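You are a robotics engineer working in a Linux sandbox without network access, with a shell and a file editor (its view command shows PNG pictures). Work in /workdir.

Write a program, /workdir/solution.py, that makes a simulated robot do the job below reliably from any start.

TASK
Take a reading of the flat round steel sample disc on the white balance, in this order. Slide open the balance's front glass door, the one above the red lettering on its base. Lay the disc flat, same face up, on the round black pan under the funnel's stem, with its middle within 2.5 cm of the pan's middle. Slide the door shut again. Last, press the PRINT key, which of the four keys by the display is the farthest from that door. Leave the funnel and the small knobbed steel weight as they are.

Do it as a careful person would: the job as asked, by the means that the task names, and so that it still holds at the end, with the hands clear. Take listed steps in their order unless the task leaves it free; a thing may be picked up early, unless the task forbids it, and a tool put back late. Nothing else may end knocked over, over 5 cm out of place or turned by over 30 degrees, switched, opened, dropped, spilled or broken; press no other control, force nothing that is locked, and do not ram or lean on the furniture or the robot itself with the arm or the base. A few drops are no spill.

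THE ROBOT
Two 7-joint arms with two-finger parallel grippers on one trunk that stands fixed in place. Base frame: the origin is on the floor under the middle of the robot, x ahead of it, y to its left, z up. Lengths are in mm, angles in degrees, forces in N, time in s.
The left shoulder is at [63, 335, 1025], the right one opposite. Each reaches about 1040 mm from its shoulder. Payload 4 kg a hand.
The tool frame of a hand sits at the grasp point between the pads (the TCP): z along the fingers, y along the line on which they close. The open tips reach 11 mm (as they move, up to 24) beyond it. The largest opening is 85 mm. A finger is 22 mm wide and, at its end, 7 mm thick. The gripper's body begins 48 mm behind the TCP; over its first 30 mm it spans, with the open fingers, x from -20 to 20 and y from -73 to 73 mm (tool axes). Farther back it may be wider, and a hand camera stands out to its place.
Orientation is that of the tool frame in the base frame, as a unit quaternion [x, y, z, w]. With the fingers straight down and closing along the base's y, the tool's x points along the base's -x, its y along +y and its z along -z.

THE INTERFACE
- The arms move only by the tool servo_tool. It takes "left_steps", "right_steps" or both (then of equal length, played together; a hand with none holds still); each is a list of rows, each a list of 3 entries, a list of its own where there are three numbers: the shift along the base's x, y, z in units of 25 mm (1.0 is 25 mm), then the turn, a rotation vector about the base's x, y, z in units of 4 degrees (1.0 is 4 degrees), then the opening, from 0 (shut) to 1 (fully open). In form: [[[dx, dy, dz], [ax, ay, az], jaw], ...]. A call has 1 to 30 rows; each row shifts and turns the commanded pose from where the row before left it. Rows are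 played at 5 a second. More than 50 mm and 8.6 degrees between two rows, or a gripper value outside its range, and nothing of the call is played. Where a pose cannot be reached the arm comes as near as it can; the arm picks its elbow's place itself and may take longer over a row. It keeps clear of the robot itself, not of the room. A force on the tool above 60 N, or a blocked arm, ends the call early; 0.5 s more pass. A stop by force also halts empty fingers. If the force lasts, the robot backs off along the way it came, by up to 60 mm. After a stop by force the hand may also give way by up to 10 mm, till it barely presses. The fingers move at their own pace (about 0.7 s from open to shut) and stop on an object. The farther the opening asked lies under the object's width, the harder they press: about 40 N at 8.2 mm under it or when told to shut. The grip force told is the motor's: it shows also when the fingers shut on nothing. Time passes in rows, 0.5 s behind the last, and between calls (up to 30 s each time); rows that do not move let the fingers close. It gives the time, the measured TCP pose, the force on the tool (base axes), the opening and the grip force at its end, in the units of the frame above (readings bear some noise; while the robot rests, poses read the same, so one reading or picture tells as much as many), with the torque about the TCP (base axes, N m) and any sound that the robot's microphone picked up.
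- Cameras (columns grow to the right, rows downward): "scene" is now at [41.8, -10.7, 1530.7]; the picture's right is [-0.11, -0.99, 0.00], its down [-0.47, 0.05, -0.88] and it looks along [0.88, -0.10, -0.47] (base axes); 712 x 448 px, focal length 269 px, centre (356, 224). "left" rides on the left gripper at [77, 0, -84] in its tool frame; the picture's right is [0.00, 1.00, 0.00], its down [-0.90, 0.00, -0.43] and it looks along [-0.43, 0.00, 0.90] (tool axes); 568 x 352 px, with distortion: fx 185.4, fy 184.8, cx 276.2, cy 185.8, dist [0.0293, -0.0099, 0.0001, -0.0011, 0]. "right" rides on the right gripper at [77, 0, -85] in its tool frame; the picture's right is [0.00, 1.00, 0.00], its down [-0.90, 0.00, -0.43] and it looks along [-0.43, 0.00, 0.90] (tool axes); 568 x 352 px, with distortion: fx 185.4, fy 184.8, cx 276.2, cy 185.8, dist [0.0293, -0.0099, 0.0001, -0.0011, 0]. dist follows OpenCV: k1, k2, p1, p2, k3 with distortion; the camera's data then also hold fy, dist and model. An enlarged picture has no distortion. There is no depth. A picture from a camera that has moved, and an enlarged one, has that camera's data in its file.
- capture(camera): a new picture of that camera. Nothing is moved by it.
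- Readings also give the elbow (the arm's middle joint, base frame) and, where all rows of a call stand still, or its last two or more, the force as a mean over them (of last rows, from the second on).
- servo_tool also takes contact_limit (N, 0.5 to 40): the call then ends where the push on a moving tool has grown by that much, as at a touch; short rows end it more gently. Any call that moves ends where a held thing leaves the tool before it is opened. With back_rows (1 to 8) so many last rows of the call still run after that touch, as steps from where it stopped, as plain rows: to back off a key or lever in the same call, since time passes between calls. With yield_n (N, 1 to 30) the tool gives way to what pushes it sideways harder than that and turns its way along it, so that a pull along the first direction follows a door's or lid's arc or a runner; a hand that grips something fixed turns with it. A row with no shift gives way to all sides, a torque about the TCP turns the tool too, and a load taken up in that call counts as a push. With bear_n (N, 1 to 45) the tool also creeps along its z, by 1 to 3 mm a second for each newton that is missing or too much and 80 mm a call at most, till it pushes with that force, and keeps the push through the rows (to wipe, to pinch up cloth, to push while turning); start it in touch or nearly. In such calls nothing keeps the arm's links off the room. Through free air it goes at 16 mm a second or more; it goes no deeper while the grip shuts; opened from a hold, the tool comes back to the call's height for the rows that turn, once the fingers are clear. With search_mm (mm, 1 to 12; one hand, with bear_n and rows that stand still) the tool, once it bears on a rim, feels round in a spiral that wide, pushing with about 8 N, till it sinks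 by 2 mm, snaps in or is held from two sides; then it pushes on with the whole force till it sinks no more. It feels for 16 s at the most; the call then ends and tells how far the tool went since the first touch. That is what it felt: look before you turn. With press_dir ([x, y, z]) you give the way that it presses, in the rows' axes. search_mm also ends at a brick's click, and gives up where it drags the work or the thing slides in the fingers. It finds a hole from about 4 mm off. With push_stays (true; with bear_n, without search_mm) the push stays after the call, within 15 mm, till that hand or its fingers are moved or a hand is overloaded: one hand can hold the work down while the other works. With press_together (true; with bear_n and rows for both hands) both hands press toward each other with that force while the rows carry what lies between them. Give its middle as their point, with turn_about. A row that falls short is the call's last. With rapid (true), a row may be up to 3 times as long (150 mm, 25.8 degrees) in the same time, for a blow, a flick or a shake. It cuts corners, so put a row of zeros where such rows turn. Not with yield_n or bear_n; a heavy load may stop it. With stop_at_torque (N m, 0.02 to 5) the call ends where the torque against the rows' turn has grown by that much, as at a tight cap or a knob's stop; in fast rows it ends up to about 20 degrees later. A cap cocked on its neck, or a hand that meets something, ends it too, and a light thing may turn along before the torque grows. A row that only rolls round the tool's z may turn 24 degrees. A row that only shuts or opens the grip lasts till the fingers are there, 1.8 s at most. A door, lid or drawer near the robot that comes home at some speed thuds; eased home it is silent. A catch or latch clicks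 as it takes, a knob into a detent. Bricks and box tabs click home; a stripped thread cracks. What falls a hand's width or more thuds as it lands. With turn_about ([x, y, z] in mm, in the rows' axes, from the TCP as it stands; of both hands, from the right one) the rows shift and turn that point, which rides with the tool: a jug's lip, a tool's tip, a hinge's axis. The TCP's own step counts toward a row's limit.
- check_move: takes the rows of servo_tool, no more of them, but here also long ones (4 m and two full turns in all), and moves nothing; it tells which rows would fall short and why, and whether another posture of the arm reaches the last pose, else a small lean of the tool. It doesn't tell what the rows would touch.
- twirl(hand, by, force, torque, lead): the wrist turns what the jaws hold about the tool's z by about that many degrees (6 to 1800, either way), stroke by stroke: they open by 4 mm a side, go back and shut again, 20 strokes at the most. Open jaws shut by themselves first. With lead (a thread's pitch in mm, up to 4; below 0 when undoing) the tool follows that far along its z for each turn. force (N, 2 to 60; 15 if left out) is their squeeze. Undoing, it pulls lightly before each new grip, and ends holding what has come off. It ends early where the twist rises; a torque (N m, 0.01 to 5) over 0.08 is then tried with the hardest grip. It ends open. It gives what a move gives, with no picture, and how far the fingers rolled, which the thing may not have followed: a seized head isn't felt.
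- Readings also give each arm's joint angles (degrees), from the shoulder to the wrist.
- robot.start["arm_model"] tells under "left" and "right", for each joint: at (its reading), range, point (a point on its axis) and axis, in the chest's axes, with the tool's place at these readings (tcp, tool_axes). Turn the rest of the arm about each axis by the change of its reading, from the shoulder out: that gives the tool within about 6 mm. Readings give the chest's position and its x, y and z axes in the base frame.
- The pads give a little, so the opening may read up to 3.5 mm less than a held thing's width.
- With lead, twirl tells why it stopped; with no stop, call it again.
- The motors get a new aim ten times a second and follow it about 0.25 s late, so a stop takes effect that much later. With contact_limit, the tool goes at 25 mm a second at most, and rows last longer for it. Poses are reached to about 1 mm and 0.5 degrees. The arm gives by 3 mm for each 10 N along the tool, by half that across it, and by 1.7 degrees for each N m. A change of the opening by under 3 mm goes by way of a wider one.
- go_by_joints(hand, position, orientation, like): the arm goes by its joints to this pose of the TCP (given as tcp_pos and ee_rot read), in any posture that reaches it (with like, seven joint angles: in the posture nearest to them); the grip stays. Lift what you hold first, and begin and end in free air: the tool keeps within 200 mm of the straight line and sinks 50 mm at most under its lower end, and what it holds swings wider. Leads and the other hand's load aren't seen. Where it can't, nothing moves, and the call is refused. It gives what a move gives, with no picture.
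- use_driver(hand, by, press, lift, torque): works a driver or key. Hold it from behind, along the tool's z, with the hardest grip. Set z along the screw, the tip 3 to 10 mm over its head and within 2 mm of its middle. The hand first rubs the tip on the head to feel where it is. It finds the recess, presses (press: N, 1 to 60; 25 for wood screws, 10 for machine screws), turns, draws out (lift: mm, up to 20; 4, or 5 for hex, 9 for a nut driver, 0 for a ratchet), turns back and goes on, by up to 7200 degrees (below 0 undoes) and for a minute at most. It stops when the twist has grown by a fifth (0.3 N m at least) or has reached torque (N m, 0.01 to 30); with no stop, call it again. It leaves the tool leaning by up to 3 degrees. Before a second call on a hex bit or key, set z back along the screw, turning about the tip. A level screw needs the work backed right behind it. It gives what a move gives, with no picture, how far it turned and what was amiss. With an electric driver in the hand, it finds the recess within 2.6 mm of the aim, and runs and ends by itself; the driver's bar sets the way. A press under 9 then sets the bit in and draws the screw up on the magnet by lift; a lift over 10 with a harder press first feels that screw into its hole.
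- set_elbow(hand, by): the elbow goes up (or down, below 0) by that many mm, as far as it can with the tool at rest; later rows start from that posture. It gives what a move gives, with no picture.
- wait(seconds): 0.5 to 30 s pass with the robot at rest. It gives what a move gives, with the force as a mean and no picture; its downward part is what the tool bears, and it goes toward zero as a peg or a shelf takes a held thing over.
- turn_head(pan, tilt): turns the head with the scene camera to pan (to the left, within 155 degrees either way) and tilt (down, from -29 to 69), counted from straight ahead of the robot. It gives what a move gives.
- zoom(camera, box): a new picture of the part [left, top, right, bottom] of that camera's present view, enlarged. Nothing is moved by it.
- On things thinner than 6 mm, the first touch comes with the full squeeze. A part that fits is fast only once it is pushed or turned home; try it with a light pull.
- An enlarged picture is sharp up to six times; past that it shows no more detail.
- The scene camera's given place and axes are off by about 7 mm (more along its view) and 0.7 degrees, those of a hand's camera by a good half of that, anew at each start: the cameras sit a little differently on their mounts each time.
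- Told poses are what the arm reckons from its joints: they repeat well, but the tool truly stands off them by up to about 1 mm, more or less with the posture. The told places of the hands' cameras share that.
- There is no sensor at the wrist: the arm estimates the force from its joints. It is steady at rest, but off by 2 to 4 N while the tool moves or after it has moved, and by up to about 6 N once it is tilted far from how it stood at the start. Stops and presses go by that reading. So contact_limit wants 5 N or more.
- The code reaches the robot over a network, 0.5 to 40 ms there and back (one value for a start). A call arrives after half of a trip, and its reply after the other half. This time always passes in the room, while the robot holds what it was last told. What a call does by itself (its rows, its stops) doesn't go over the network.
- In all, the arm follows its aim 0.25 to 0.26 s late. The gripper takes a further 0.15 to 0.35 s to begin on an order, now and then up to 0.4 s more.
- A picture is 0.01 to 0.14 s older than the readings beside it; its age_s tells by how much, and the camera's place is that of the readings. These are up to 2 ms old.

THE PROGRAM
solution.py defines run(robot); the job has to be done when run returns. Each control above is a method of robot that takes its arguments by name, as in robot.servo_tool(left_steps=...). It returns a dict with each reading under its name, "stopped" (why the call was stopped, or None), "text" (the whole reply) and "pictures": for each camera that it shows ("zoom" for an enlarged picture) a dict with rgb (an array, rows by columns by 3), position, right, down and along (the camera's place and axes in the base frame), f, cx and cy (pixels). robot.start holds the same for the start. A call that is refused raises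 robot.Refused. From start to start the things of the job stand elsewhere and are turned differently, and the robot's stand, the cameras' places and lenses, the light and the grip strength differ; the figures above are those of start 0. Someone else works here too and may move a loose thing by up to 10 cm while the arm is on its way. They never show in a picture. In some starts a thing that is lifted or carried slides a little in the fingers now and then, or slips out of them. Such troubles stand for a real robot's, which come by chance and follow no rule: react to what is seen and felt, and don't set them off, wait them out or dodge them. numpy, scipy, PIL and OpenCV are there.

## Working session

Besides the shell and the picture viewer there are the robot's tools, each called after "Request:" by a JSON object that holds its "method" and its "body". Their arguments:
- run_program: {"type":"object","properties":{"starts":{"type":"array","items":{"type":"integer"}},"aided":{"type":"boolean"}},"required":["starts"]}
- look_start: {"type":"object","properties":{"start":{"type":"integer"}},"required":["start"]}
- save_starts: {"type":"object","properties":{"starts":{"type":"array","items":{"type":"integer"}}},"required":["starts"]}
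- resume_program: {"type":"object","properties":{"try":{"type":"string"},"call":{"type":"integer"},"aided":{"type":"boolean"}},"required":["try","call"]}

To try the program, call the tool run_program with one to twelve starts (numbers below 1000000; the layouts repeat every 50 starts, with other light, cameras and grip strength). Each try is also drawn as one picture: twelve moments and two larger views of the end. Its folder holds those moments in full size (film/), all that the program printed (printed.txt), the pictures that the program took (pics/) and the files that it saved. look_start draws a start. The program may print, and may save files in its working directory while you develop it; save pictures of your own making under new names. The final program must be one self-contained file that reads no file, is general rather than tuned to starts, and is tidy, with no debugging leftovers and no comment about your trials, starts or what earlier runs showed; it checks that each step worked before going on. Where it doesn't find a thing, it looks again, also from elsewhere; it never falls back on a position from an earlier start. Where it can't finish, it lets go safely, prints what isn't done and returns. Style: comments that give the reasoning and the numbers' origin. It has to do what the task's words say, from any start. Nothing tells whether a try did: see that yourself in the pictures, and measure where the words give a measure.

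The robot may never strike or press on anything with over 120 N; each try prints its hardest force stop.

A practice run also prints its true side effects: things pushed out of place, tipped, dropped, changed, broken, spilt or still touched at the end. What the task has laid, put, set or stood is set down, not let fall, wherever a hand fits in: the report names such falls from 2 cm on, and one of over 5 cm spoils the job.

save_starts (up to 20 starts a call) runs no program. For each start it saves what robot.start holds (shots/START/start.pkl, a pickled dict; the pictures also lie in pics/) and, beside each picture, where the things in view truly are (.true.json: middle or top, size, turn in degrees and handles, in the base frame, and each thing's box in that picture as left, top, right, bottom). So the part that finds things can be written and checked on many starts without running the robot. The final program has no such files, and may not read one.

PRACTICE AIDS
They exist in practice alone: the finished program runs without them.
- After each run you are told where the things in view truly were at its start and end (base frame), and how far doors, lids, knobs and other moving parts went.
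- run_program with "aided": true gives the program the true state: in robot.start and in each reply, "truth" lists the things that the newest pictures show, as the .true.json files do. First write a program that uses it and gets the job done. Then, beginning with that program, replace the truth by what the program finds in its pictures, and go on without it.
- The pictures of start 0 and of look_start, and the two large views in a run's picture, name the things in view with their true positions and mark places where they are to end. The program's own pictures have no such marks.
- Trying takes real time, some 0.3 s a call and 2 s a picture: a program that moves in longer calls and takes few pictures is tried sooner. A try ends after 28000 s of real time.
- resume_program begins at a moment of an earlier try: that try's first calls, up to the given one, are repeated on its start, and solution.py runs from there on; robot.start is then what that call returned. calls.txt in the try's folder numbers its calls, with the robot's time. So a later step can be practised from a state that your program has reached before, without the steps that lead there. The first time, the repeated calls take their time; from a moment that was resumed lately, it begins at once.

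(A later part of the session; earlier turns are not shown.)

Request:
{"method": "run_program", "body": {"starts": [7,5,6,16,2,43], "aided": true}}

```text
start 7: the program ran to its end; ended at 151 s after 102 calls; force stops 0; side effects: none; picture: runs/009_start7/film.png
truly, at the start (base frame, mm): balance front door middle [842.0, 170.0, 1099.0], slid to 0.0 (shut 0.0, open 160.0); steel sample disc middle [708.0, -232.0, 914.0], turned 84.0 degrees
truly, at the end (base frame, mm): balance front door middle [842.0, 170.0, 1099.0], slid to 0.0 (shut 0.0, open 160.0); steel sample disc middle [927.0, 166.0, 1010.0], turned 117.0 degrees; middle of the weighing pan top [925.0, 166.0, 1006.0], turned -90.0 degrees; balance print key middle [997.0, -5.0, 959.0], slid to -0.0 (shut 0.0, open 2.0); balance power key middle [877.0, -5.0, 959.0], slid to -0.0 (shut 0.0, open 2.0); steel check weight middle [768.0, -150.0, 930.0], turned -90.0 degrees; balance tare key middle [917.0, -5.0, 959.0], slid to -0.0 (shut 0.0, open 2.0); balance calibrate key middle [957.0, -5.0, 959.0], slid to -0.0 (shut 0.0, open 2.0); analytical balance middle [937.0, 142.0, 1072.0], turned -90.0 degrees; weighing pan middle [937.0, 179.0, 998.0], slid to 0.2 (shut 0.0, open 3.0); balance far door middle [1034.0, 167.0, 1089.0], slid to 0.0 (shut 0.0, open 160.0); glass vial middle [1110.0, -127.0, 942.0], turned -90.0 degrees; glass vial middle [1110.0, -156.0, 942.0], turned -53.0 degrees; glass vial middle [1109.0, -184.0, 942.0], turned -16.0 degrees; glass vial middle [1143.0, -128.0, 942.0], turned 21.0 degrees; glass vial middle [1142.0, -156.0, 942.0], turned 58.0 degrees
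truly, parts that move: balance front door slides from 0 (shut) to 160 (open) mm: 0 at the start, 0 to 160 on the way, 0 at the end; sample number dial turns from 0 (shut) to 180 (open) degrees: 0 at the start, 0 to 0 on the way, 0 at the end; weighing pan slides from 0 (shut) to 3 (open) mm: 0 at the start, 0 to 0.3 on the way, 0.2 at the end; balance power key slides from 0 (shut) to 2 (open) mm: -0 at the start, -0 to -0 on the way, -0 at the end; balance tare key slides from 0 (shut) to 2 (open) mm: -0 at the start, -0 to -0 on the way, -0 at the end; balance far door slides from 0 (shut) to 160 (open) mm: 0 at the start, 0 to 0 on the way, 0 at the end; balance calibrate key slides from 0 (shut) to 2 (open) mm: -0 at the start, -0 to -0 on the way, -0 at the end; balance print key slides from 0 (shut) to 2 (open) mm: -0 at the start, -0 to 1.5 on the way, -0 at the end
44.7 disc [-229. -411.    4.] 0
  plan left [-30.   0.  25.] lift 65 None
60.3 STOP stopped in row 5 (left hand): the held thing left the tool; the commanded pose is now the measured one
60.3 disc [-228. -411.    4.] 0
  plan left [-30.   0.  25.] lift 65 None
92.4 disc [-34. -14. 100.] 0
102.9 disc [-10. -13. 100.] 0
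done

start 5: the program ran to its end; ended at 127 s after 93 calls; force stops 0; side effects: none; picture: runs/009_start5/film.png
truly, at the start (base frame, mm): balance front door middle [492.0, 20.0, 1099.0], slid to 0.0 (shut 0.0, open 160.0); steel sample disc middle [176.0, -291.0, 914.0], turned 68.0 degrees; middle of the weighing pan top [575.0, 16.0, 1006.0], turned -90.0 degrees; balance print key middle [647.0, -155.0, 959.0], slid to -0.0 (shut 0.0, open 2.0); weighing pan middle [587.0, 29.0, 998.0], slid to 0.0 (shut 0.0, open 3.0); analytical balance middle [587.0, -8.0, 1072.0], turned -90.0 degrees; steel check weight middle [330.0, -254.0, 930.0], turned -90.0 degrees; balance data plug middle [542.0, 174.0, 941.0], turned -90.0 degrees; balance far door middle [684.0, 17.0, 1089.0], slid to 0.0 (shut 0.0, open 160.0); analytical balance cord middle [428.0, 252.0, 919.0]; balance power key middle [527.0, -155.0, 959.0], slid to -0.0 (shut 0.0, open 2.0); balance tare key middle [567.0, -155.0, 959.0], slid to -0.0 (shut 0.0, open 2.0); analytical balance plug middle [445.0, 320.0, 922.0], turned -90.0 degrees; balance calibrate key middle [607.0, -155.0, 959.0], slid to -0.0 (shut 0.0, open 2.0); grey data lead middle [546.0, 306.0, 920.0]
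truly, at the end (base frame, mm): balance front door middle [492.0, 20.0, 1099.0], slid to 0.0 (shut 0.0, open 160.0); steel sample disc middle [577.0, 15.0, 1010.0], turned 130.0 degrees; middle of the weighing pan top [575.0, 16.0, 1006.0], turned -90.0 degrees; balance print key middle [647.0, -155.0, 959.0], slid to -0.0 (shut 0.0, open 2.0); balance power key middle [527.0, -155.0, 959.0], slid to -0.0 (shut 0.0, open 2.0); balance tare key middle [567.0, -155.0, 959.0], slid to -0.0 (shut 0.0, open 2.0); balance calibrate key middle [607.0, -155.0, 959.0], slid to -0.0 (shut 0.0, open 2.0); steel check weight middle [330.0, -254.0, 930.0], turned -90.0 degrees; analytical balance middle [587.0, -8.0, 1072.0], turned -90.0 degrees; weighing pan middle [587.0, 29.0, 998.0], slid to 0.2 (shut 0.0, open 3.0); control pendant middle [485.0, 562.0, 1020.0], turned -74.0 degrees; control pendant plug middle [225.0, 500.0, 922.0], turned -90.0 degrees; control pendant cord middle [247.0, 482.0, 919.0]; balance far door middle [684.0, 17.0, 1089.0], slid to 0.0 (shut 0.0, open 160.0); glass vial middle [760.0, -278.0, 942.0], turned -90.0 degrees; glass vial middle [760.0, -306.0, 942.0], turned -53.0 degrees
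truly, parts that move: balance front door slides from 0 (shut) to 160 (open) mm: 0 at the start, 0 to 160 on the way, 0 at the end; balance print key slides from 0 (shut) to 2 (open) mm: -0 at the start, -0 to 1.5 on the way, -0 at the end; weighing pan slides from 0 (shut) to 3 (open) mm: 0 at the start, 0 to 0.4 on the way, 0.2 at the end; balance far door slides from 0 (shut) to 160 (open) mm: 0 at the start, 0 to 0 on the way, 0 at the end; balance power key slides from 0 (shut) to 2 (open) mm: -0 at the start, -0 to -0 on the way, -0 at the end; balance tare key slides from 0 (shut) to 2 (open) mm: -0 at the start, -0 to -0 on the way, -0 at the end; balance calibrate key slides from 0 (shut) to 2 (open) mm: -0 at the start, -0 to -0 on the way, -0 at the end
35.2 disc [-411. -320.    4.] 0
  plan right [-75.   0.  25.] lift 15 None
52.3 STOP stopped in row 8 (right hand): the held thing left the tool; the commanded pose is now the measured one
52.3 disc [-394. -302.    4.] 0
  plan right [-60.   0.  25.] lift 15 None
83.5 disc [-35. -15. 100.] 0
94.3 disc [-10. -14. 100.] 0
done

start 6: the program ran to its end; ended at 147 s after 102 calls; force stops 0; side effects: none; picture: runs/009_start6/film.png
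truly, at the start (base frame, mm): balance front door middle [492.0, 120.0, 1099.0], slid to 0.0 (shut 0.0, open 160.0); steel sample disc middle [180.0, 68.0, 914.0], turned -104.0 degrees; middle of the weighing pan top [575.0, 116.0, 1006.0], turned -90.0 degrees; balance print key middle [647.0, -55.0, 959.0], slid to -0.0 (shut 0.0, open 2.0); steel check weight middle [330.0, -80.0, 930.0], turned -90.0 degrees; balance power key middle [527.0, -55.0, 959.0], slid to -0.0 (shut 0.0, open 2.0); balance tare key middle [567.0, -55.0, 959.0], slid to -0.0 (shut 0.0, open 2.0); balance calibrate key middle [607.0, -55.0, 959.0], slid to -0.0 (shut 0.0, open 2.0); weighing pan middle [587.0, 129.0, 998.0], slid to 0.0 (shut 0.0, open 3.0); analytical balance cord middle [428.0, 352.0, 919.0]; analytical balance middle [587.0, 92.0, 1072.0], turned -90.0 degrees; balance data plug middle [542.0, 274.0, 941.0], turned -90.0 degrees; analytical balance plug middle [445.0, 420.0, 922.0], turned -90.0 degrees; red stop button middle [387.0, 555.0, 1117.0], slid to 0.0 (shut 0.0, open 5.0); balance far door middle [684.0, 117.0, 1089.0], slid to 0.0 (shut 0.0, open 160.0); grey data lead middle [546.0, 406.0, 920.0]
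truly, at the end (base frame, mm): balance front door middle [492.0, 120.0, 1099.0], slid to 0.0 (shut 0.0, open 160.0); steel sample disc middle [577.0, 114.0, 1010.0], turned -147.0 degrees; middle of the weighing pan top [575.0, 116.0, 1006.0], turned -90.0 degrees; balance power key middle [527.0, -55.0, 959.0], slid to -0.0 (shut 0.0, open 2.0); steel check weight middle [330.0, -80.0, 930.0], turned -90.0 degrees; analytical balance middle [587.0, 92.0, 1072.0], turned -90.0 degrees; weighing pan middle [587.0, 129.0, 998.0], slid to 0.2 (shut 0.0, open 3.0); acrylic cabinet door middle [558.0, -682.0, 1163.0], turned to 0.0 degrees (shut 0.0, open 100.0); balance far door middle [684.0, 117.0, 1089.0], slid to 0.0 (shut 0.0, open 160.0); balance data plug middle [542.0, 274.0, 941.0], turned -90.0 degrees; black vial rack middle [841.0, -207.0, 923.0], turned -91.0 degrees
truly, parts that move: balance front door slides from 0 (shut) to 160 (open) mm: 0 at the start, 0 to 160 on the way, 0 at the end; balance print key slides from 0 (shut) to 2 (open) mm: -0 at the start, -0 to 1.5 on the way, -0 at the end; balance power key slides from 0 (shut) to 2 (open) mm: -0 at the start, -0 to -0 on the way, -0 at the end; balance tare key slides from 0 (shut) to 2 (open) mm: -0 at the start, -0 to -0 on the way, -0 at the end; balance calibrate key slides from 0 (shut) to 2 (open) mm: -0 at the start, -0 to -0 on the way, -0 at the end; weighing pan slides from 0 (shut) to 3 (open) mm: 0 at the start, 0 to 0.4 on the way, 0.2 at the end; red stop button slides from 0 (shut) to 5 (open) mm: 0 at the start, 0 to 0 on the way, 0 at the end; balance far door slides from 0 (shut) to 160 (open) mm: 0 at the start, 0 to 0 on the way, 0 at the end
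37.3 disc [-407.  -61.    4.] 0
  plan right [ 0.  0. 90.] lift 15 (array([-215.,  -15.,   22.]), array([-60.,   0.,  90.]))
61.1 disc [-215.  -15.    4.] 0
  plan right [-15.   0.  25.] lift 15 None
90.4 disc [-35. -15. 100.] 0
101.2 disc [-10. -15. 100.] 0
done

start 16: the program ran to its end; ended at 12 s after 7 calls; force stops 0; side effects: none; picture: runs/009_start16/film.png
truly, at the start (base frame, mm): balance front door middle [542.0, 70.0, 1099.0], slid to 0.0 (shut 0.0, open 160.0); steel sample disc middle [442.0, -424.0, 914.0], turned 167.0 degrees; middle of the weighing pan top [625.0, 66.0, 1006.0], turned -90.0 degrees; balance print key middle [697.0, -105.0, 959.0], slid to -0.0 (shut 0.0, open 2.0); steel check weight middle [380.0, -403.0, 930.0], turned -90.0 degrees; balance power key middle [577.0, -105.0, 959.0], slid to -0.0 (shut 0.0, open 2.0); weighing pan middle [637.0, 79.0, 998.0], slid to 0.0 (shut 0.0, open 3.0); analytical balance middle [637.0, 42.0, 1072.0], turned -90.0 degrees; analytical balance cord middle [478.0, 302.0, 919.0]; balance data plug middle [592.0, 224.0, 941.0], turned -90.0 degrees; balance calibrate key middle [657.0, -105.0, 959.0], slid to -0.0 (shut 0.0, open 2.0); balance far door middle [734.0, 67.0, 1089.0], slid to 0.0 (shut 0.0, open 160.0); red stop button middle [437.0, 505.0, 1117.0], slid to 0.0 (shut 0.0, open 5.0); analytical balance plug middle [495.0, 370.0, 922.0], turned -90.0 degrees
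truly, at the end (base frame, mm): balance front door middle [542.0, 70.0, 1099.0], slid to 0.0 (shut 0.0, open 160.0); steel sample disc middle [442.0, -424.0, 914.0], turned 167.0 degrees; middle of the weighing pan top [625.0, 66.0, 1006.0], turned -90.0 degrees; balance print key middle [697.0, -105.0, 959.0], slid to -0.0 (shut 0.0, open 2.0); red stop button middle [437.0, 505.0, 1117.0], slid to 0.0 (shut 0.0, open 5.0); sample number dial middle [395.0, 597.0, 1050.0], turned to 0.0 degrees (shut 0.0, open 180.0); control pendant plug middle [275.0, 550.0, 922.0], turned -90.0 degrees; control pendant cord middle [297.0, 532.0, 919.0]; balance power key middle [577.0, -105.0, 959.0], slid to -0.0 (shut 0.0, open 2.0); control pendant middle [535.0, 612.0, 1020.0], turned -74.0 degrees; balance tare key middle [617.0, -105.0, 959.0], slid to -0.0 (shut 0.0, open 2.0); balance calibrate key middle [657.0, -105.0, 959.0], slid to -0.0 (shut 0.0, open 2.0); steel check weight middle [380.0, -403.0, 930.0], turned -90.0 degrees; analytical balance middle [637.0, 42.0, 1072.0], turned -90.0 degrees; weighing pan middle [637.0, 79.0, 998.0], slid to 0.0 (shut 0.0, open 3.0); analytical balance plug middle [495.0, 370.0, 922.0], turned -90.0 degrees
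truly, parts that move: balance front door slides from 0 (shut) to 160 (open) mm: 0 at the start, 0 to 0 on the way, 0 at the end; balance print key slides from 0 (shut) to 2 (open) mm: -0 at the start, -0 to -0 on the way, -0 at the end; balance power key slides from 0 (shut) to 2 (open) mm: -0 at the start, -0 to -0 on the way, -0 at the end; weighing pan slides from 0 (shut) to 3 (open) mm: 0 at the start, 0 to 0 on the way, 0 at the end; balance calibrate key slides from 0 (shut) to 2 (open) mm: -0 at the start, -0 to -0 on the way, -0 at the end; balance far door slides from 0 (shut) to 160 (open) mm: 0 at the start, 0 to 0 on the way, 0 at the end; red stop button slides from 0 (shut) to 5 (open) mm: 0 at the start, 0 to 0 on the way, 0 at the end; sample number dial turns from 0 (shut) to 180 (open) degrees: 0 at the start, 0 to 0 on the way, 0 at the end
EXC Trouble('no clear way for the hand')

start 2: the program ran to its end; ended at 150 s after 101 calls; force stops 0; side effects: none; picture: runs/009_start2/film.png
truly, at the start (base frame, mm): balance front door middle [592.0, -80.0, 1099.0], slid to 0.0 (shut 0.0, open 160.0); steel sample disc middle [635.0, -424.0, 914.0], turned 53.0 degrees; middle of the weighing pan top [675.0, -84.0, 1006.0], turned -90.0 degrees; balance print key middle [747.0, -255.0, 959.0], slid to -0.0 (shut 0.0, open 2.0); red stop button middle [487.0, 355.0, 1117.0], slid to 0.0 (shut 0.0, open 5.0); analytical balance cord middle [528.0, 152.0, 919.0]; analytical balance plug middle [545.0, 220.0, 922.0], turned -90.0 degrees; balance power key middle [627.0, -255.0, 959.0], slid to -0.0 (shut 0.0, open 2.0); balance data plug middle [642.0, 74.0, 941.0], turned -90.0 degrees; balance tare key middle [667.0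, -255.0, 959.0], slid to -0.0 (shut 0.0, open 2.0); steel check weight middle [430.0, -566.0, 930.0], turned -90.0 degrees; weighing pan middle [687.0, -71.0, 998.0], slid to 0.0 (shut 0.0, open 3.0); analytical balance middle [687.0, -108.0, 1072.0], turned -90.0 degrees; grey data lead middle [646.0, 206.0, 920.0]; sample number dial middle [445.0, 447.0, 1050.0], turned to 0.0 degrees (shut 0.0, open 180.0); balance calibrate key middle [707.0, -255.0, 959.0], slid to -0.0 (shut 0.0, open 2.0)
truly, at the end (base frame, mm): balance front door middle [592.0, -80.0, 1099.0], slid to 0.0 (shut 0.0, open 160.0); steel sample disc middle [677.0, -86.0, 1010.0], turned 99.0 degrees; middle of the weighing pan top [675.0, -84.0, 1006.0], turned -90.0 degrees; balance print key middle [747.0, -255.0, 959.0], slid to -0.0 (shut 0.0, open 2.0); balance power key middle [627.0, -255.0, 959.0], slid to -0.0 (shut 0.0, open 2.0); balance tare key middle [667.0, -255.0, 959.0], slid to -0.0 (shut 0.0, open 2.0); balance calibrate key middle [707.0, -255.0, 959.0], slid to -0.0 (shut 0.0, open 2.0); sample number dial middle [445.0, 447.0, 1050.0], turned to 0.0 degrees (shut 0.0, open 180.0); analytical balance middle [687.0, -108.0, 1072.0], turned -90.0 degrees; weighing pan middle [687.0, -71.0, 998.0], slid to 0.2 (shut 0.0, open 3.0); red stop button middle [487.0, 355.0, 1117.0], slid to 0.0 (shut 0.0, open 5.0); balance far door middle [784.0, -84.0, 1089.0], slid to 0.0 (shut 0.0, open 160.0); steel check weight middle [430.0, -566.0, 930.0], turned -90.0 degrees; control pendant plug middle [325.0, 400.0, 922.0], turned -90.0 degrees; glass vial middle [860.0, -378.0, 942.0], turned -90.0 degrees; glass vial middle [860.0, -406.0, 942.0], turned -53.0 degrees
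truly, parts that move: balance front door slides from 0 (shut) to 160 (open) mm: 0 at the start, 0 to 160 on the way, 0 at the end; balance print key slides from 0 (shut) to 2 (open) mm: -0 at the start, -0 to 1.5 on the way, -0 at the end; red stop button slides from 0 (shut) to 5 (open) mm: 0 at the start, 0 to 0 on the way, 0 at the end; balance power key slides from 0 (shut) to 2 (open) mm: -0 at the start, -0 to -0 on the way, -0 at the end; balance tare key slides from 0 (shut) to 2 (open) mm: -0 at the start, -0 to -0 on the way, -0 at the end; weighing pan slides from 0 (shut) to 3 (open) mm: 0 at the start, 0 to 0.3 on the way, 0.2 at the end; sample number dial turns from 0 (shut) to 180 (open) degrees: 0 at the start, 0 to 0 on the way, 0 at the end; balance calibrate key slides from 0 (shut) to 2 (open) mm: -0 at the start, -0 to -0 on the way, -0 at the end
36.7 disc [ -52. -353.    4.] 0
  plan right [-45.   0.  65.] lift 15 (array([-193.,   35.,   25.]), array([ 0.,  0., 65.]))
70.4 disc [-189.   35.    4.] 0
  plan right [ 0.  0. 25.] lift 15 None
102.0 disc [-36. -15. 100.] 0
114.8 disc [-10. -15. 100.] 0
done

start 43: the program ran to its end; ended at 123 s after 82 calls; force stops 0; side effects: none; picture: runs/009_start43/film.png
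truly, at the start (base frame, mm): balance front door middle [492.0, 170.0, 1099.0], slid to 0.0 (shut 0.0, open 160.0); steel sample disc middle [220.0, -91.0, 914.0], turned 69.0 degrees; middle of the weighing pan top [575.0, 166.0, 1006.0], turned -90.0 degrees; balance print key middle [647.0, -5.0, 959.0], slid to -0.0 (shut 0.0, open 2.0); balance power key middle [527.0, -5.0, 959.0], slid to -0.0 (shut 0.0, open 2.0); balance tare key middle [567.0, -5.0, 959.0], slid to -0.0 (shut 0.0, open 2.0); steel check weight middle [183.0, -150.0, 930.0], turned -90.0 degrees; weighing pan middle [587.0, 179.0, 998.0], slid to 0.0 (shut 0.0, open 3.0); analytical balance middle [587.0, 142.0, 1072.0], turned -90.0 degrees; balance calibrate key middle [607.0, -5.0, 959.0], slid to -0.0 (shut 0.0, open 2.0); balance data plug middle [542.0, 324.0, 941.0], turned -90.0 degrees; analytical balance cord middle [428.0, 402.0, 919.0]; balance far door middle [684.0, 167.0, 1089.0], slid to 0.0 (shut 0.0, open 160.0); red stop button middle [387.0, 605.0, 1117.0], slid to 0.0 (shut 0.0, open 5.0); analytical balance plug middle [445.0, 470.0, 922.0], turned -90.0 degrees
truly, at the end (base frame, mm): balance front door middle [492.0, 170.0, 1099.0], slid to 0.0 (shut 0.0, open 160.0); steel sample disc middle [576.0, 165.0, 1010.0], turned 144.0 degrees; middle of the weighing pan top [575.0, 166.0, 1006.0], turned -90.0 degrees; balance print key middle [647.0, -5.0, 959.0], slid to -0.0 (shut 0.0, open 2.0); balance power key middle [527.0, -5.0, 959.0], slid to -0.0 (shut 0.0, open 2.0); balance tare key middle [567.0, -5.0, 959.0], slid to -0.0 (shut 0.0, open 2.0); balance calibrate key middle [607.0, -5.0, 959.0], slid to -0.0 (shut 0.0, open 2.0); analytical balance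 middle [587.0, 142.0, 1072.0], turned -90.0 degrees; acrylic cabinet door middle [558.0, -632.0, 1163.0], turned to 0.0 degrees (shut 0.0, open 100.0); weighing pan middle [587.0, 179.0, 998.0], slid to 0.2 (shut 0.0, open 3.0); steel check weight middle [183.0, -150.0, 930.0], turned -90.0 degrees; balance far door middle [684.0, 167.0, 1089.0], slid to 0.0 (shut 0.0, open 160.0); glass vial middle [760.0, -127.0, 942.0], turned -90.0 degrees; glass vial middle [760.0, -156.0, 942.0], turned -53.0 degrees; glass vial middle [759.0, -184.0, 942.0], turned -16.0 degrees; glass vial middle [793.0, -128.0, 942.0], turned 21.0 degrees
truly, parts that move: balance front door slides from 0 (shut) to 160 (open) mm: 0 at the start, 0 to 160 on the way, 0 at the end; balance print key slides from 0 (shut) to 2 (open) mm: -0 at the start, -0 to 1.5 on the way, -0 at the end; balance power key slides from 0 (shut) to 2 (open) mm: -0 at the start, -0 to -0 on the way, -0 at the end; balance tare key slides from 0 (shut) to 2 (open) mm: -0 at the start, -0 to -0 on the way, -0 at the end; weighing pan slides from 0 (shut) to 3 (open) mm: 0 at the start, 0 to 0.6 on the way, 0.2 at the end; balance calibrate key slides from 0 (shut) to 2 (open) mm: -0 at the start, -0 to -0 on the way, -0 at the end; balance far door slides from 0 (shut) to 160 (open) mm: 0 at the start, 0 to 0 on the way, 0 at the end; red stop button slides from 0 (shut) to 5 (open) mm: 0 at the start, 0 to 0 on the way, 0 at the end
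36.2 disc [-367. -270.    4.] 0
  plan right [-75.   0.  25.] lift 15 None
68.4 disc [-33. -15. 100.] 0
79.5 disc [-11. -14. 100.] 0
done
```

```bash
cd /workdir; ls; ls dev runs; cat dev/p1_head.py
```

```text
dev
pics
runs
shots
solution.py
start0
summ.py
dev:
e1.py
e2.py
e3.py
kin.py
lib.py
mont.py
p1_head.py
p3_hand.py
p4_job.py
pk.py
plan_test.py
stub.py

runs:
004_start0
005_start0
006_start0
007_start0
008_start25
009_start16
009_start2
009_start43
009_start5
009_start6
009_start7
"""Weigh the steel sample disc: door open, disc on the pan, door shut, PRINT.

The hand cameras do all the looking. Each is first calibrated on its own
fingers; then a small edge model of the balance is fitted to its pictures.
Every contact (glass, door stops, table, pan, key) is found by a light touch.

Lengths are in mm, angles in degrees. A pose is [x, y, z, heading, bank, pitch]
of the TCP: pitch 0 has the fingers level and the camera on top, pitch 90 has
them straight down. The balance's frame has its origin on the table under the
middle of the pan, x from the front door inward, y to the left and z up.
"""
import itertools

import cv2
import numpy as np
from scipy import ndimage
from scipy.spatial.transform import Rotation

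# The balance in its own frame, measured in enlarged pictures and by touch.
GLASS_X = -96.0                     # outer face of the front door
BAR_Y, BAR_WIDTH = -91.0, 8.0       # the door's upright handle bar, when shut
DOOR_TRAVEL = 160.0                 # it slides to the left
DOORWAY_Y = -15.0                   # middle of the 148 mm wide opening
PAN_RADIUS, PAN_Z = 68.0, 96.0
# A block, a rail and a strip on the pan leave one flat pocket near its middle
# that takes the disc; this is where the disc's middle lies in it.
POCKET = np.array([-11.0, -13.5])
PRINT_KEY = np.array([60.0, -185.0, 51.0])      # middle of its top
PANEL_SLOPE = 16.3                  # the key panel falls away to the right
BALANCE_BOXES = np.array([          # lowest and highest corner of each
    [[-111, -116, 0], [111, 150, 324]],         # glass case with lid and handles
    [[-105, -231, 0], [105, 157, 75]],          # base with key panel
    [[-111, 150, 72], [-92, 275, 305]]])        # where the open door stands out

DISC_RADIUS, DISC_HEIGHT = 25.0, 8.0
LABEL_RADIUS = 14.0                 # the round label that marks its top face
THING_HEIGHT = 45.0                 # allowed for the weight, which is 40 mm tall

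# The robot: shoulder, link lengths and joint ranges as its arm model has them.
SHOULDER = np.array([63.0, 335.0, 1025.0])
UPPER_ARM, FOREARM, WRIST_TO_TCP = 421.0, 314.0, 310.0
PAD_HALF_WIDTH, MAX_OPENING = 11.0, 85.0
LEVEL = np.array([[0, 0, 1], [0, -1, 0], [1, 0, 0]])    # tool axes at zero angles
# Balls (x, y, z, radius in the tool frame) that enclose fingers, knuckles,
# body, wrist and cameras.
HAND_BALLS = np.array(
    [[0, s * y, z, r] for s in (-1, 1) for y, z, r in
     [(37, 10, 12), (40, -12, 14), (48, -40, 19), (54, -72, 20), (20, -60, 22)]]
    + [[0, 0, z, r] for z, r in [(-100, 39), (-140, 40), (-190, 46), (-250, 46), (-310, 55)]]
    + [[77, 0, -90, 25], [50, 0, -120, 22], [55, -40, -165, 25], [55, 40, -165, 25]], float)

# At this pitch the hand passes under the lid, while its body still clears the
# table and the pan by about 20 mm.
LOW_PITCH = 25.0
PICK_OPENING = 68.0                 # 9 mm of room on either side of the disc
TOUCH = 6.0                         # N; the force estimate wanders by up to 4 N


class Trouble(Exception):
    """A step did not work out; the text says which."""


# ---------------------------------------------------------------- geometry

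def orientation(pose):
    """The tool's axes (as columns) for a pose, or for each of many poses."""
    return Rotation.from_euler('ZXY', np.asarray(pose)[..., 3:], degrees=True).as_matrix() @ LEVEL


def pose_at(point, offset, heading, pitch, bank=0.0):
    """The pose that puts `offset` (tool frame) on `point`."""
    pose = np.r_[point, heading, bank, pitch]
    pose[:3] -= orientation(pose) @ offset
    return pose


def shifted(pose, by):
    return pose + np.r_[by, 0, 0, 0]


def sampled(poses, step, turn):
    """Poses along straight lines through `poses`, without the first one."""
    parts = []
    for a, b in zip(poses, poses[1:]):
        count = max(np.linalg.norm((b - a)[:3]) / step, np.abs((b - a)[3:]).sum() / turn, 1)
        parts.append(np.linspace(a, b, int(np.ceil(count)) + 1)[1:])
    return np.vstack(parts)


def tip_edge(opening, side):
    """Upper (side 1) or lower (side -1) edge of the fingertips, tool frame.

    The pads swing on 57.5 mm links, so they reach 11 mm past the TCP when open
    and 24 mm when shut.
    """
    reach = np.sqrt(57.5 ** 2 - (37 - (MAX_OPENING - opening) / 2) ** 2) - 33
    return np.array([side * PAD_HALF_WIDTH, 0, reach])


def disc_seat(pitch):
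    """Where the middle of the disc belongs in the tool frame for a rim grasp.

    The pads' lowest edge is 1 mm over the table. The rim gets the most room for
    error in the middle of the stretch of pad that lies within 5 mm of that edge.
    """
    slope = np.tan(np.radians(min(pitch, 89.9)))
    ahead = (min(5 * slope, 2 * PAD_HALF_WIDTH) - 5 / slope) / 2
    return (tip_edge(2 * DISC_RADIUS, -1)
            + orientation([0, 0, 0, 0, 0, pitch]).T @ [ahead, 0, DISC_HEIGHT / 2 - 1])


class Frame:
    """An upright frame: the balance's place in the base frame."""

    def __init__(self, place):
        self.origin, self.yaw = np.array(place[:3], float), float(place[3])
        self.axes = Rotation.from_euler('z', self.yaw, degrees=True).as_matrix()

    def point(self, local):
        return np.asarray(local, float) @ self.axes.T + self.origin

    def vector(self, local):
        return self.axes @ local

    def local(self, point):
        return (np.asarray(point, float) - self.origin) @ self.axes

    def pose(self, local, offset=(0, 0, 0), pitch=LOW_PITCH):
        """Facing the door, with `offset` (tool frame) on the point `local`."""
        return pose_at(self.point(local), offset, self.yaw, pitch)


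def strain(side, poses):
    """How awkward the worst of these poses is for an arm: 0 is easy, 1 is too much.

    The joint angles are those of the plain elbow-up posture. The controller can
    also swing the elbow, so this only ranks choices; check_move has the last word.
    """
    poses = np.atleast_2d(poses)
    mirror = np.array([1, -side, 1])            # the left arm is the right one mirrored
    axes = orientation(poses)
    x, z = axes[..., 0] * mirror, axes[..., 2] * mirror
    wrist = poses[:, :3] * mirror - WRIST_TO_TCP * z - SHOULDER * [1, -1, 1]
    far = np.linalg.norm(wrist, axis=1)
    cosine = (FOREARM ** 2 + far ** 2 - UPPER_ARM ** 2) / (2 * FOREARM * far)
    slope = np.arcsin(wrist[:, 2] / far) - np.arccos(np.clip(cosine, -1, 1))
    bearing = np.arctan2(wrist[:, 1], wrist[:, 0])
    forearm = np.c_[np.cos(slope) * np.cos(bearing), np.cos(slope) * np.sin(bearing), np.sin(slope)]
    across = np.c_[-np.sin(bearing), np.cos(bearing), 0 * bearing]

    def dot(a, b):
        return (a * b).sum(axis=1)

    twist = np.degrees(np.arctan2(-dot(z, across), dot(z, np.cross(across, forearm))))
    bend = np.degrees(np.arccos(np.clip(dot(z, forearm), -1, 1)))
    spin = np.degrees(np.arctan2(dot(x, np.cross(forearm, z)), dot(x, forearm)))
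    return max(0.0, np.max([
        (far - 660) / 65, (330 - far) / 80,     # the elbow's range gives 243 to 735 mm
        (np.abs(twist) - 110) / 60, (bend - 95) / 25, (np.abs(spin) - 140) / 45,
        (35 - bend) / 45,                       # a straight wrist may flip over
        (110 - wrist[:, 0] - SHOULDER[0]) / 90]))       # the trunk and head are there
```

```bash
cd /workdir; cat dev/p3_hand.py; cat dev/p4_job.py
```

```text
# ---------------------------------------------------------------- one hand

class Hand:
    """Moves one arm along straight lines and keeps its latest readings."""

    def __init__(self, robot, name):
        self.robot, self.name = robot, name
        self.side = 1 if name == 'left' else -1
        self.reply = robot.start
        self.opening = min(self.width, MAX_OPENING)
        self.mount = None                       # the camera's mount error, once measured
        # Of the headings a full turn apart, the last joint tells which one holds.
        x, y, _ = self.position - SHOULDER * [1, self.side, 1]
        heading = np.degrees(np.arctan2(y, x)) - self.side * self.reply[name + '_joint angles'][6]
        self.pose = np.r_[0, 0, 0, heading, 0, 90.0]    # the commanded pose
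        self.pose = self.measured()

    @property
    def position(self):
        return np.array(self.reply[self.name + '_tcp_pos'])

    @property
    def width(self):
        return self.reply[self.name + '_grip_width']

    def measured(self):
        turn = Rotation.from_quat(self.reply[self.name + '_ee_rot']) * Rotation.from_matrix(LEVEL.T)
        change = turn.as_euler('ZXY', degrees=True) - self.pose[3:]
        return np.r_[self.position, self.pose[3:] + (change + 180) % 360 - 180]

    def rows(self, path):
        path = np.vstack([self.pose, path])
        turns = Rotation.from_matrix(orientation(path))
        spins = (turns[1:] * turns[:-1].inv()).as_rotvec(degrees=True)
        return [[(shift / 25).tolist(), (spin / 4).tolist(), self.opening / MAX_OPENING]
                for shift, spin in zip(np.diff(path[:, :3], axis=0), spins)]

    def play(self, path, **options):
        """Plays a row for each pose; returns why it was stopped, or None."""
        for first in range(0, len(path), 30):
            part = path[first:first + 30]
            self.reply = self.robot.servo_tool(**{self.name + '_steps': self.rows(part)}, **options)
            self.pose = part[-1]
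            if self.reply['stopped']:
                self.pose = self.measured()
                return self.reply['stopped']
        return None

    def can_follow(self, poses):
        """Asks the controller whether it would reach all of these poses in turn."""
        rows = self.rows(sampled([self.pose, *poses], 1000, 45))
        return 'fall short' not in self.robot.check_move(**{self.name + '_steps': rows})['text']

    def move(self, *poses, step=30.0):
        """Through free air, by at most `step` mm and a like turn in each row."""
        for target in poses:
            for _ in range(2):
                stopped = self.play(sampled([self.pose, target], step, min(step / 3, 8)))
                if stopped:
                    raise Trouble(f'the {self.name} hand was stopped: {stopped}')
                miss = np.linalg.norm(self.position - target[:3])
                if miss < 2:
                    break
                self.pose = self.measured()     # make up for the rest in a second go
            if miss > 8:
                raise Trouble(f'the {self.name} hand fell {miss:.0f} mm short of a pose')

    def creep(self, target, step=2.0, limit=TOUCH):
        """Slowly toward `target`; returns whether a contact ended the move.

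        The force estimate can jump in free air, so a stop only counts if a
        second go gets no farther.
        """
        place = None
        while self.play(sampled([self.pose, target], step, 2), contact_limit=limit):
            if place is not None and np.linalg.norm(self.position - place) < 1.5:
                return True
            place = self.position
            way = (target - self.pose)[:3]
            self.play([shifted(self.pose, -2 * way / np.linalg.norm(way))])
        return False

    def touch(self, expected, way, slack, limit=TOUCH):
        """Feels along the unit vector `way` for a surface met at the pose `expected`.

        Returns how far past that pose it was met, or None if it was not met. The
        arm is soft (about 1 N a mm), so the aim lies well behind the surface.
        """
        target = shifted(expected, way * (slack + 1.5 * limit))
        for _ in range(3):
            stopped = self.play(sampled([self.pose, target], 2.0, 2), contact_limit=limit)
            past = (self.position - expected[:3]) @ way
            if not stopped:
                return None
            if past > -slack:
                break
            self.play([shifted(self.pose, -2 * way)])   # too early: perhaps only noise
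        return past

    def grip(self, opening):
        self.opening = opening
        self.play([self.pose])

    def holds_disc(self):
        """The pads give, so the opening reads up to 3.5 mm under the disc's width."""
        return self.opening == 0 and -5 < self.width - 2 * DISC_RADIUS < 3


# ---------------------------------------------------------------- the job

class Job:
    def __init__(self, robot):
        self.robot = robot
        self.left, self.right = Hand(robot, 'left'), Hand(robot, 'right')
        self.hand = self.right          # the one at work; the other is parked
        self.loader = self.right        # the one that works the door and the pan
        self.balance = None
        self.disc = None                # its middle, as last seen
        self.things = []                # (x, y, radius) of other loose things on the table

    # ---- getting about

    @staticmethod
    def parked(hand):
        """Beside the robot and above all that stands on the table."""
        return np.array([300, 570 * hand.side, 1210, 0, 0, 85.0])

    @staticmethod
    def lookout(hand):
        """Close to where the hands start, tilted so that the camera sees the table."""
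        return np.array([370, 130 * hand.side, 1190, 0, 0, 42.0])

    def hub(self):
        """In front of the door, clear of everything."""
        return self.balance.pose([-200, -40, 190], pitch=30)

    def clearance(self, poses):
        """The least gap between the hand and the balance or a thing on the table."""
        poses = np.atleast_2d(poses)
        balls = poses[:, None, :3] + HAND_BALLS[:, :3] @ orientation(poses).transpose(0, 2, 1)
        local = self.balance.local(balls)
        gaps = [np.linalg.norm(local - np.clip(local, *box), axis=-1) for box in BALANCE_BOXES]
        for x, y, radius in self.things:
            aside = np.linalg.norm(balls[..., :2] - [x, y], axis=-1) - radius
            gaps.append(np.hypot(np.maximum(aside, 0), np.maximum(local[..., 2] - THING_HEIGHT, 0)))
        return (np.array(gaps) - HAND_BALLS[:, 3]).min()

    def travel(self, target):
        """Straight to `target` if that is clear, else by way of the hub."""
        hand = self.hand
        needed = min(15, self.clearance([hand.pose, target]) - 3)
        back = self.balance.vector([-80, 0, 60])
        for route in ([target], [self.hub(), target],
                      [shifted(hand.pose, back), shifted(target, back), target]):
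            if self.clearance(sampled([hand.pose, *route], 15, 5)) >= needed and hand.can_follow(route):
                return hand.move(*route)
        raise Trouble('no clear way for the hand')

    def use(self, hand):
        """Parks the hand at work and brings in the other one."""
        if hand is not self.hand:
            self.travel(self.lookout(self.hand))
            self.hand.move(self.parked(self.hand))
            self.hand = hand
            hand.move(self.lookout(hand))

    # ---- the steps

    def survey(self):
        self.left.move(self.parked(self.left))
        hand = self.right
        hand.move(np.r_[340, -140, 1200, 0, 0, 90], self.lookout(hand))
        self.find_balance()
        # The arm from the far side works with its wrist well bent, if it reaches.
        work = [self.balance.pose(point) for point in
                ([-45, DOORWAY_Y, 115], [-120, BAR_Y, 160], [-120, BAR_Y + DOOR_TRAVEL, 160], [-170, DOORWAY_Y, 20])]
        self.loader = min((self.right, self.left), key=lambda h: strain(h.side, work))
        if strain(-1, work) < 0.9:
            self.loader = self.right
        self.use(self.loader)
        self.measure_balance()

    def slide_door(self, start, end):
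        """Straddles the handle bar loosely and pushes it from `start` to `end` (its y)."""
        self.use(self.loader)
        hand, balance = self.hand, self.balance
        opening, height = 24.0, 160.0
        edge, play = tip_edge(opening, 1), (opening - BAR_WIDTH) / 2
        inward, way = balance.vector([1, 0, 0]), balance.vector([0, np.sign(end - start), 0])
        on_glass = balance.pose([GLASS_X, start, height], edge)
        self.travel(shifted(on_glass, -45 * inward))
        hand.grip(opening)
        hand.move(shifted(on_glass, -22 * inward))
        # The bar stands out 14 mm: a finger that lands on it stops that much early.
        past = hand.touch(on_glass, inward, slack=5)
        if past is None or abs(past) > 5:
            raise Trouble('the door glass is not where it was seen')
        hand.move(shifted(hand.pose, -3.5 * inward))
        at_stop = shifted(hand.pose, (abs(end - start) + play) * way)
        if hand.creep(shifted(at_stop, -12 * way), step=5, limit=2 * TOUCH):
            raise Trouble('the door sticks')
        past = hand.touch(at_stop, way, slack=5, limit=8)
        if past is None or abs(past) > 6:
            raise Trouble('the door did not come to its stop')
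        free = shifted(hand.pose, -(play - 1) * way)
        hand.move(free, shifted(free, -50 * inward), step=15)

    def grasp_pose(self, disc, heading, pitch):
        return pose_at(disc, disc_seat(pitch), self.balance.yaw + heading, pitch)

    def route_cost(self, hand, poses):
        """Awkward postures and tight spots both count; 1 or more is a poor choice."""
        poses = sampled(poses, 20, 10)
        gap = self.clearance(poses)
        return strain(hand.side, poses) + (np.inf if gap < 6 else max(0, 25 - gap) / 40)

    def carry_route(self, grasp, goal):
        """From over `grasp` to over `goal`, round the balance's base and as low as is clear."""
        start, end = self.balance.local([grasp[:3], goal[:3]])
        corner = shifted(grasp, self.balance.vector([min(0, end[0] - start[0]), 0, 0]))
        for lift in (15, THING_HEIGHT + 20):
            route = [shifted(pose, [0, 0, lift]) for pose in (grasp, corner, goal)]
            if self.clearance(sampled(route, 15, 5)) > min(15, self.clearance([grasp, goal])):
                break
        return route

    def plan_pick(self):
        """Chooses hand, grasp, carrying route and (if it needs one) a set-down pose.

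        Only a low grasp fits through the door. Where the robot's trunk or the
        weight is in the way of that, the disc is first moved, by any grasp, to
        a spot in front of the door.
        """
        hover = [0, 0, 80]
        doorstep = self.balance.point([-165, DOORWAY_Y, DISC_HEIGHT / 2])
        spots = [self.balance.point([x, DOORWAY_Y + y, DISC_HEIGHT / 2])
                 for x in (-165, -190, -215) for y in (0, 50, -50)]
        spots = [(self.route_cost(self.loader, [shifted(low, hover), low]), spot)
                 for spot in spots for low in [self.grasp_pose(spot, 0, LOW_PITCH)]
                 if np.linalg.norm(spot - self.disc) > 25]
        plans = []
        for hand, pitch in itertools.product((self.right, self.left), (LOW_PITCH, 45, 65, 90)):
            direct = hand is self.loader and pitch == LOW_PITCH
            if direct:
                extra, goal = 0.0, self.grasp_pose(doorstep, 0, pitch)
            else:
                extra, goal = min(
                    ((0.5 + max(after, self.route_cost(hand, [shifted(down, hover), down])) / 2, down)
                     for after, spot in spots for heading in (0, -30, 30, -60, 60)
                     for down in [self.grasp_pose(spot, heading, pitch)]), key=lambda option: option[0])
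                extra += 0.3 * (hand is not self.loader)
            for heading in range(-120, 121, 15):
                grasp = self.grasp_pose(self.disc, heading, pitch)
                route = self.carry_route(grasp, goal)
                cost = extra + abs(heading) / 400 + self.route_cost(hand, [shifted(grasp, hover), grasp, *route])
                plans.append((cost, hand, grasp, route, None if direct else goal))
        for cost, hand, grasp, route, goal in sorted(plans, key=lambda plan: plan[0])[:25]:
            if cost < 3:
                self.use(hand)
                if hand.can_follow([shifted(grasp, hover), grasp, *route]):
                    return grasp, route, goal
        raise Trouble('no grasp reaches the disc')

    def pick(self, grasp):
        """Takes the disc by its rim. Returns False if it has been moved meanwhile."""
        hand, planned = self.hand, self.disc
        self.travel(shifted(grasp, [0, 0, 80]))
        hand.grip(PICK_OPENING)
        for height, allowed in ((80, 15), (12, 6)):
            hand.move(shifted(grasp, [0, 0, height]), step=15)
            if not self.look_at_disc() or np.linalg.norm(self.disc - planned) > allowed:
                hand.move(shifted(grasp, [0, 0, 80]), step=15)
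                return False
            grasp, planned = shifted(grasp, self.disc - planned), self.disc
        # The pads swing forward as they shut, which also brings them lower.
        dip = (tip_edge(2 * DISC_RADIUS, -1) - tip_edge(PICK_OPENING, -1))[2] * np.sin(np.radians(grasp[5]))
        hand.move(shifted(grasp, [0, 0, 7]), step=10)
        past = hand.touch(shifted(grasp, [0, 0, -1 - dip]), np.array([0, 0, -1.0]), slack=4)
        if past is not None and abs(past) <= 4:
            hand.move(shifted(hand.pose, [0, 0, dip + 1.5]))
            if self.look_at_disc() and np.linalg.norm(self.disc - planned) < 4:
                hand.grip(0)
                if hand.holds_disc():
                    return True
                hand.grip(PICK_OPENING)
        hand.move(shifted(grasp, [0, 0, 80]), step=15)
        return False

    def carry(self, *poses, step=15.0):
        """Moves with the disc; returns whether it is still held."""
        for pose in poses:
            try:
                self.hand.move(pose, step=step)
            except Trouble:
                if self.hand.holds_disc():
                    raise
            if not self.hand.holds_disc():
                return False
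        return True

    def lay_down(self, pose):
        """Lowers the disc to `pose`, or till it bears on something, and lets go."""
        hand = self.hand
        if hand.creep(pose, step=1.5, limit=5):
            hand.play([shifted(hand.pose, [0, 0, 1.5])])
        hand.grip(2 * DISC_RADIUS + 8)

    def put_on_pan(self):
        """Carries the held disc through the doorway and lays it on the pan's front.

        In the pocket itself the block would leave no room for the left finger.
        """
        hand, balance = self.hand, self.balance
        seat = disc_seat(LOW_PITCH)
        height = PAN_Z + DISC_HEIGHT / 2
        if not self.carry(balance.pose([-160, DOORWAY_Y, height + 12], seat)):
            return
        self.note_hold()
        over = balance.pose([-36, DOORWAY_Y, height + 10], seat)
        blocked = hand.creep(over, step=5, limit=8)
        if hand.holds_disc():
            if blocked:
                raise Trouble('the hand met something in the doorway')
            self.lay_down(shifted(over, [0, 0, -10.5]))
        self.leave_case()

    def leave_case(self):
        hand, balance = self.hand, self.balance
        hand.move(shifted(hand.pose, balance.vector([-35, 0, 6])), step=6)
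        x, y, z = balance.local(hand.pose[:3])
        hand.move(balance.pose([min(x, -135), y, z + 10]), step=15)

    def seat_disc(self):
        """Slides the disc into the pocket with the tips of the nearly shut fingers.

        Two tips 16 mm apart keep the disc centred, with its middle 23.5 mm ahead
        of their lower edge. That edge stays 3.5 mm over the pan, above the strip.
        """
        hand, balance = self.hand, self.balance
        opening, lead = 16.0, 23.5
        edge = tip_edge(opening, -1)
        x, y, _ = balance.local(self.disc)
        hand.grip(opening)
        y = np.clip(y, DOORWAY_Y - 6, DOORWAY_Y + 6)
        hand.move(balance.pose([x - lead - 25, y, PAN_Z + 12], edge), step=15)
        hand.move(balance.pose([x - lead - 6, y, PAN_Z + 3.5], edge), step=6)
        hand.creep(balance.pose([POCKET[0] + 1 - lead, POCKET[1] - 1, PAN_Z + 3.5], edge), limit=5)
        self.leave_case()

    def load_disc(self):
        """Looks, then does whatever brings the disc nearer to the pocket, until it is there."""
        for _ in range(14):
            self.find_disc()
            x, y, z = self.balance.local(self.disc)
            if z > PAN_Z:
                if abs(x - POCKET[0]) < 3 and abs(y - POCKET[1]) < 5:
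                    return
                self.use(self.loader)
                self.seat_disc()
                continue
            grasp, route, goal = self.plan_pick()
            if not (self.pick(grasp) and self.carry(*route)):
                continue
            if goal is None:
                self.put_on_pan()
            else:
                self.lay_down(shifted(goal, [0, 0, -1]))
                self.hand.move(shifted(self.hand.pose, [0, 0, 80]), step=15)
        raise Trouble('the disc did not come to lie in the middle of the pan')

    def press_print(self):
        """Presses with the lower edge of the shut fingertips, laid along the panel."""
        balance = self.balance
        key = balance.point(PRINT_KEY)
        slope = np.radians(PANEL_SLOPE)
        down = balance.vector([0, np.sin(slope), -np.cos(slope)])
        # Flatter approaches reach farther; turned to the left they stay off the case.
        options = [(hand, pose_at(key, tip_edge(0, -1), balance.yaw + heading, pitch, PANEL_SLOPE))
                   for hand in (self.right, self.left)
                   for heading, pitch in ((0, 60), (0, 50), (3, 42), (6, 35), (10, 28), (14, 22))]
        hand, on_key = min(options, key=lambda o: self.route_cost(o[0], [shifted(o[1], -50 * down), o[1]]) if False else strain(o[0].side, [shifted(o[1], -50 * down), o[1]]))
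        self.use(hand)
        over = shifted(on_key, -45 * down)
        outside = shifted(over, balance.vector([-190, -25, 30]))
        self.travel(outside)
        hand.grip(0)
        hand.move(over, step=20)
        hand.move(shifted(on_key, -7 * down), step=10)
        clicked = False
        for depth in (4, 8, 12):
            hand.play(sampled([hand.pose, shifted(on_key, depth * down)], 1.5, 2), contact_limit=8)
            clicked = 'click' in str(hand.reply.get('heard'))
            if clicked:
                break
        hand.move(over, outside, step=20)
        if not clicked:
            raise Trouble('the PRINT key did not click')


def run(robot):
    job = Job(robot)
    job.survey()
    job.slide_door(BAR_Y, BAR_Y + DOOR_TRAVEL)
    job.load_disc()
    job.slide_door(BAR_Y + DOOR_TRAVEL, BAR_Y)
    job.press_print()
    print('done')
```

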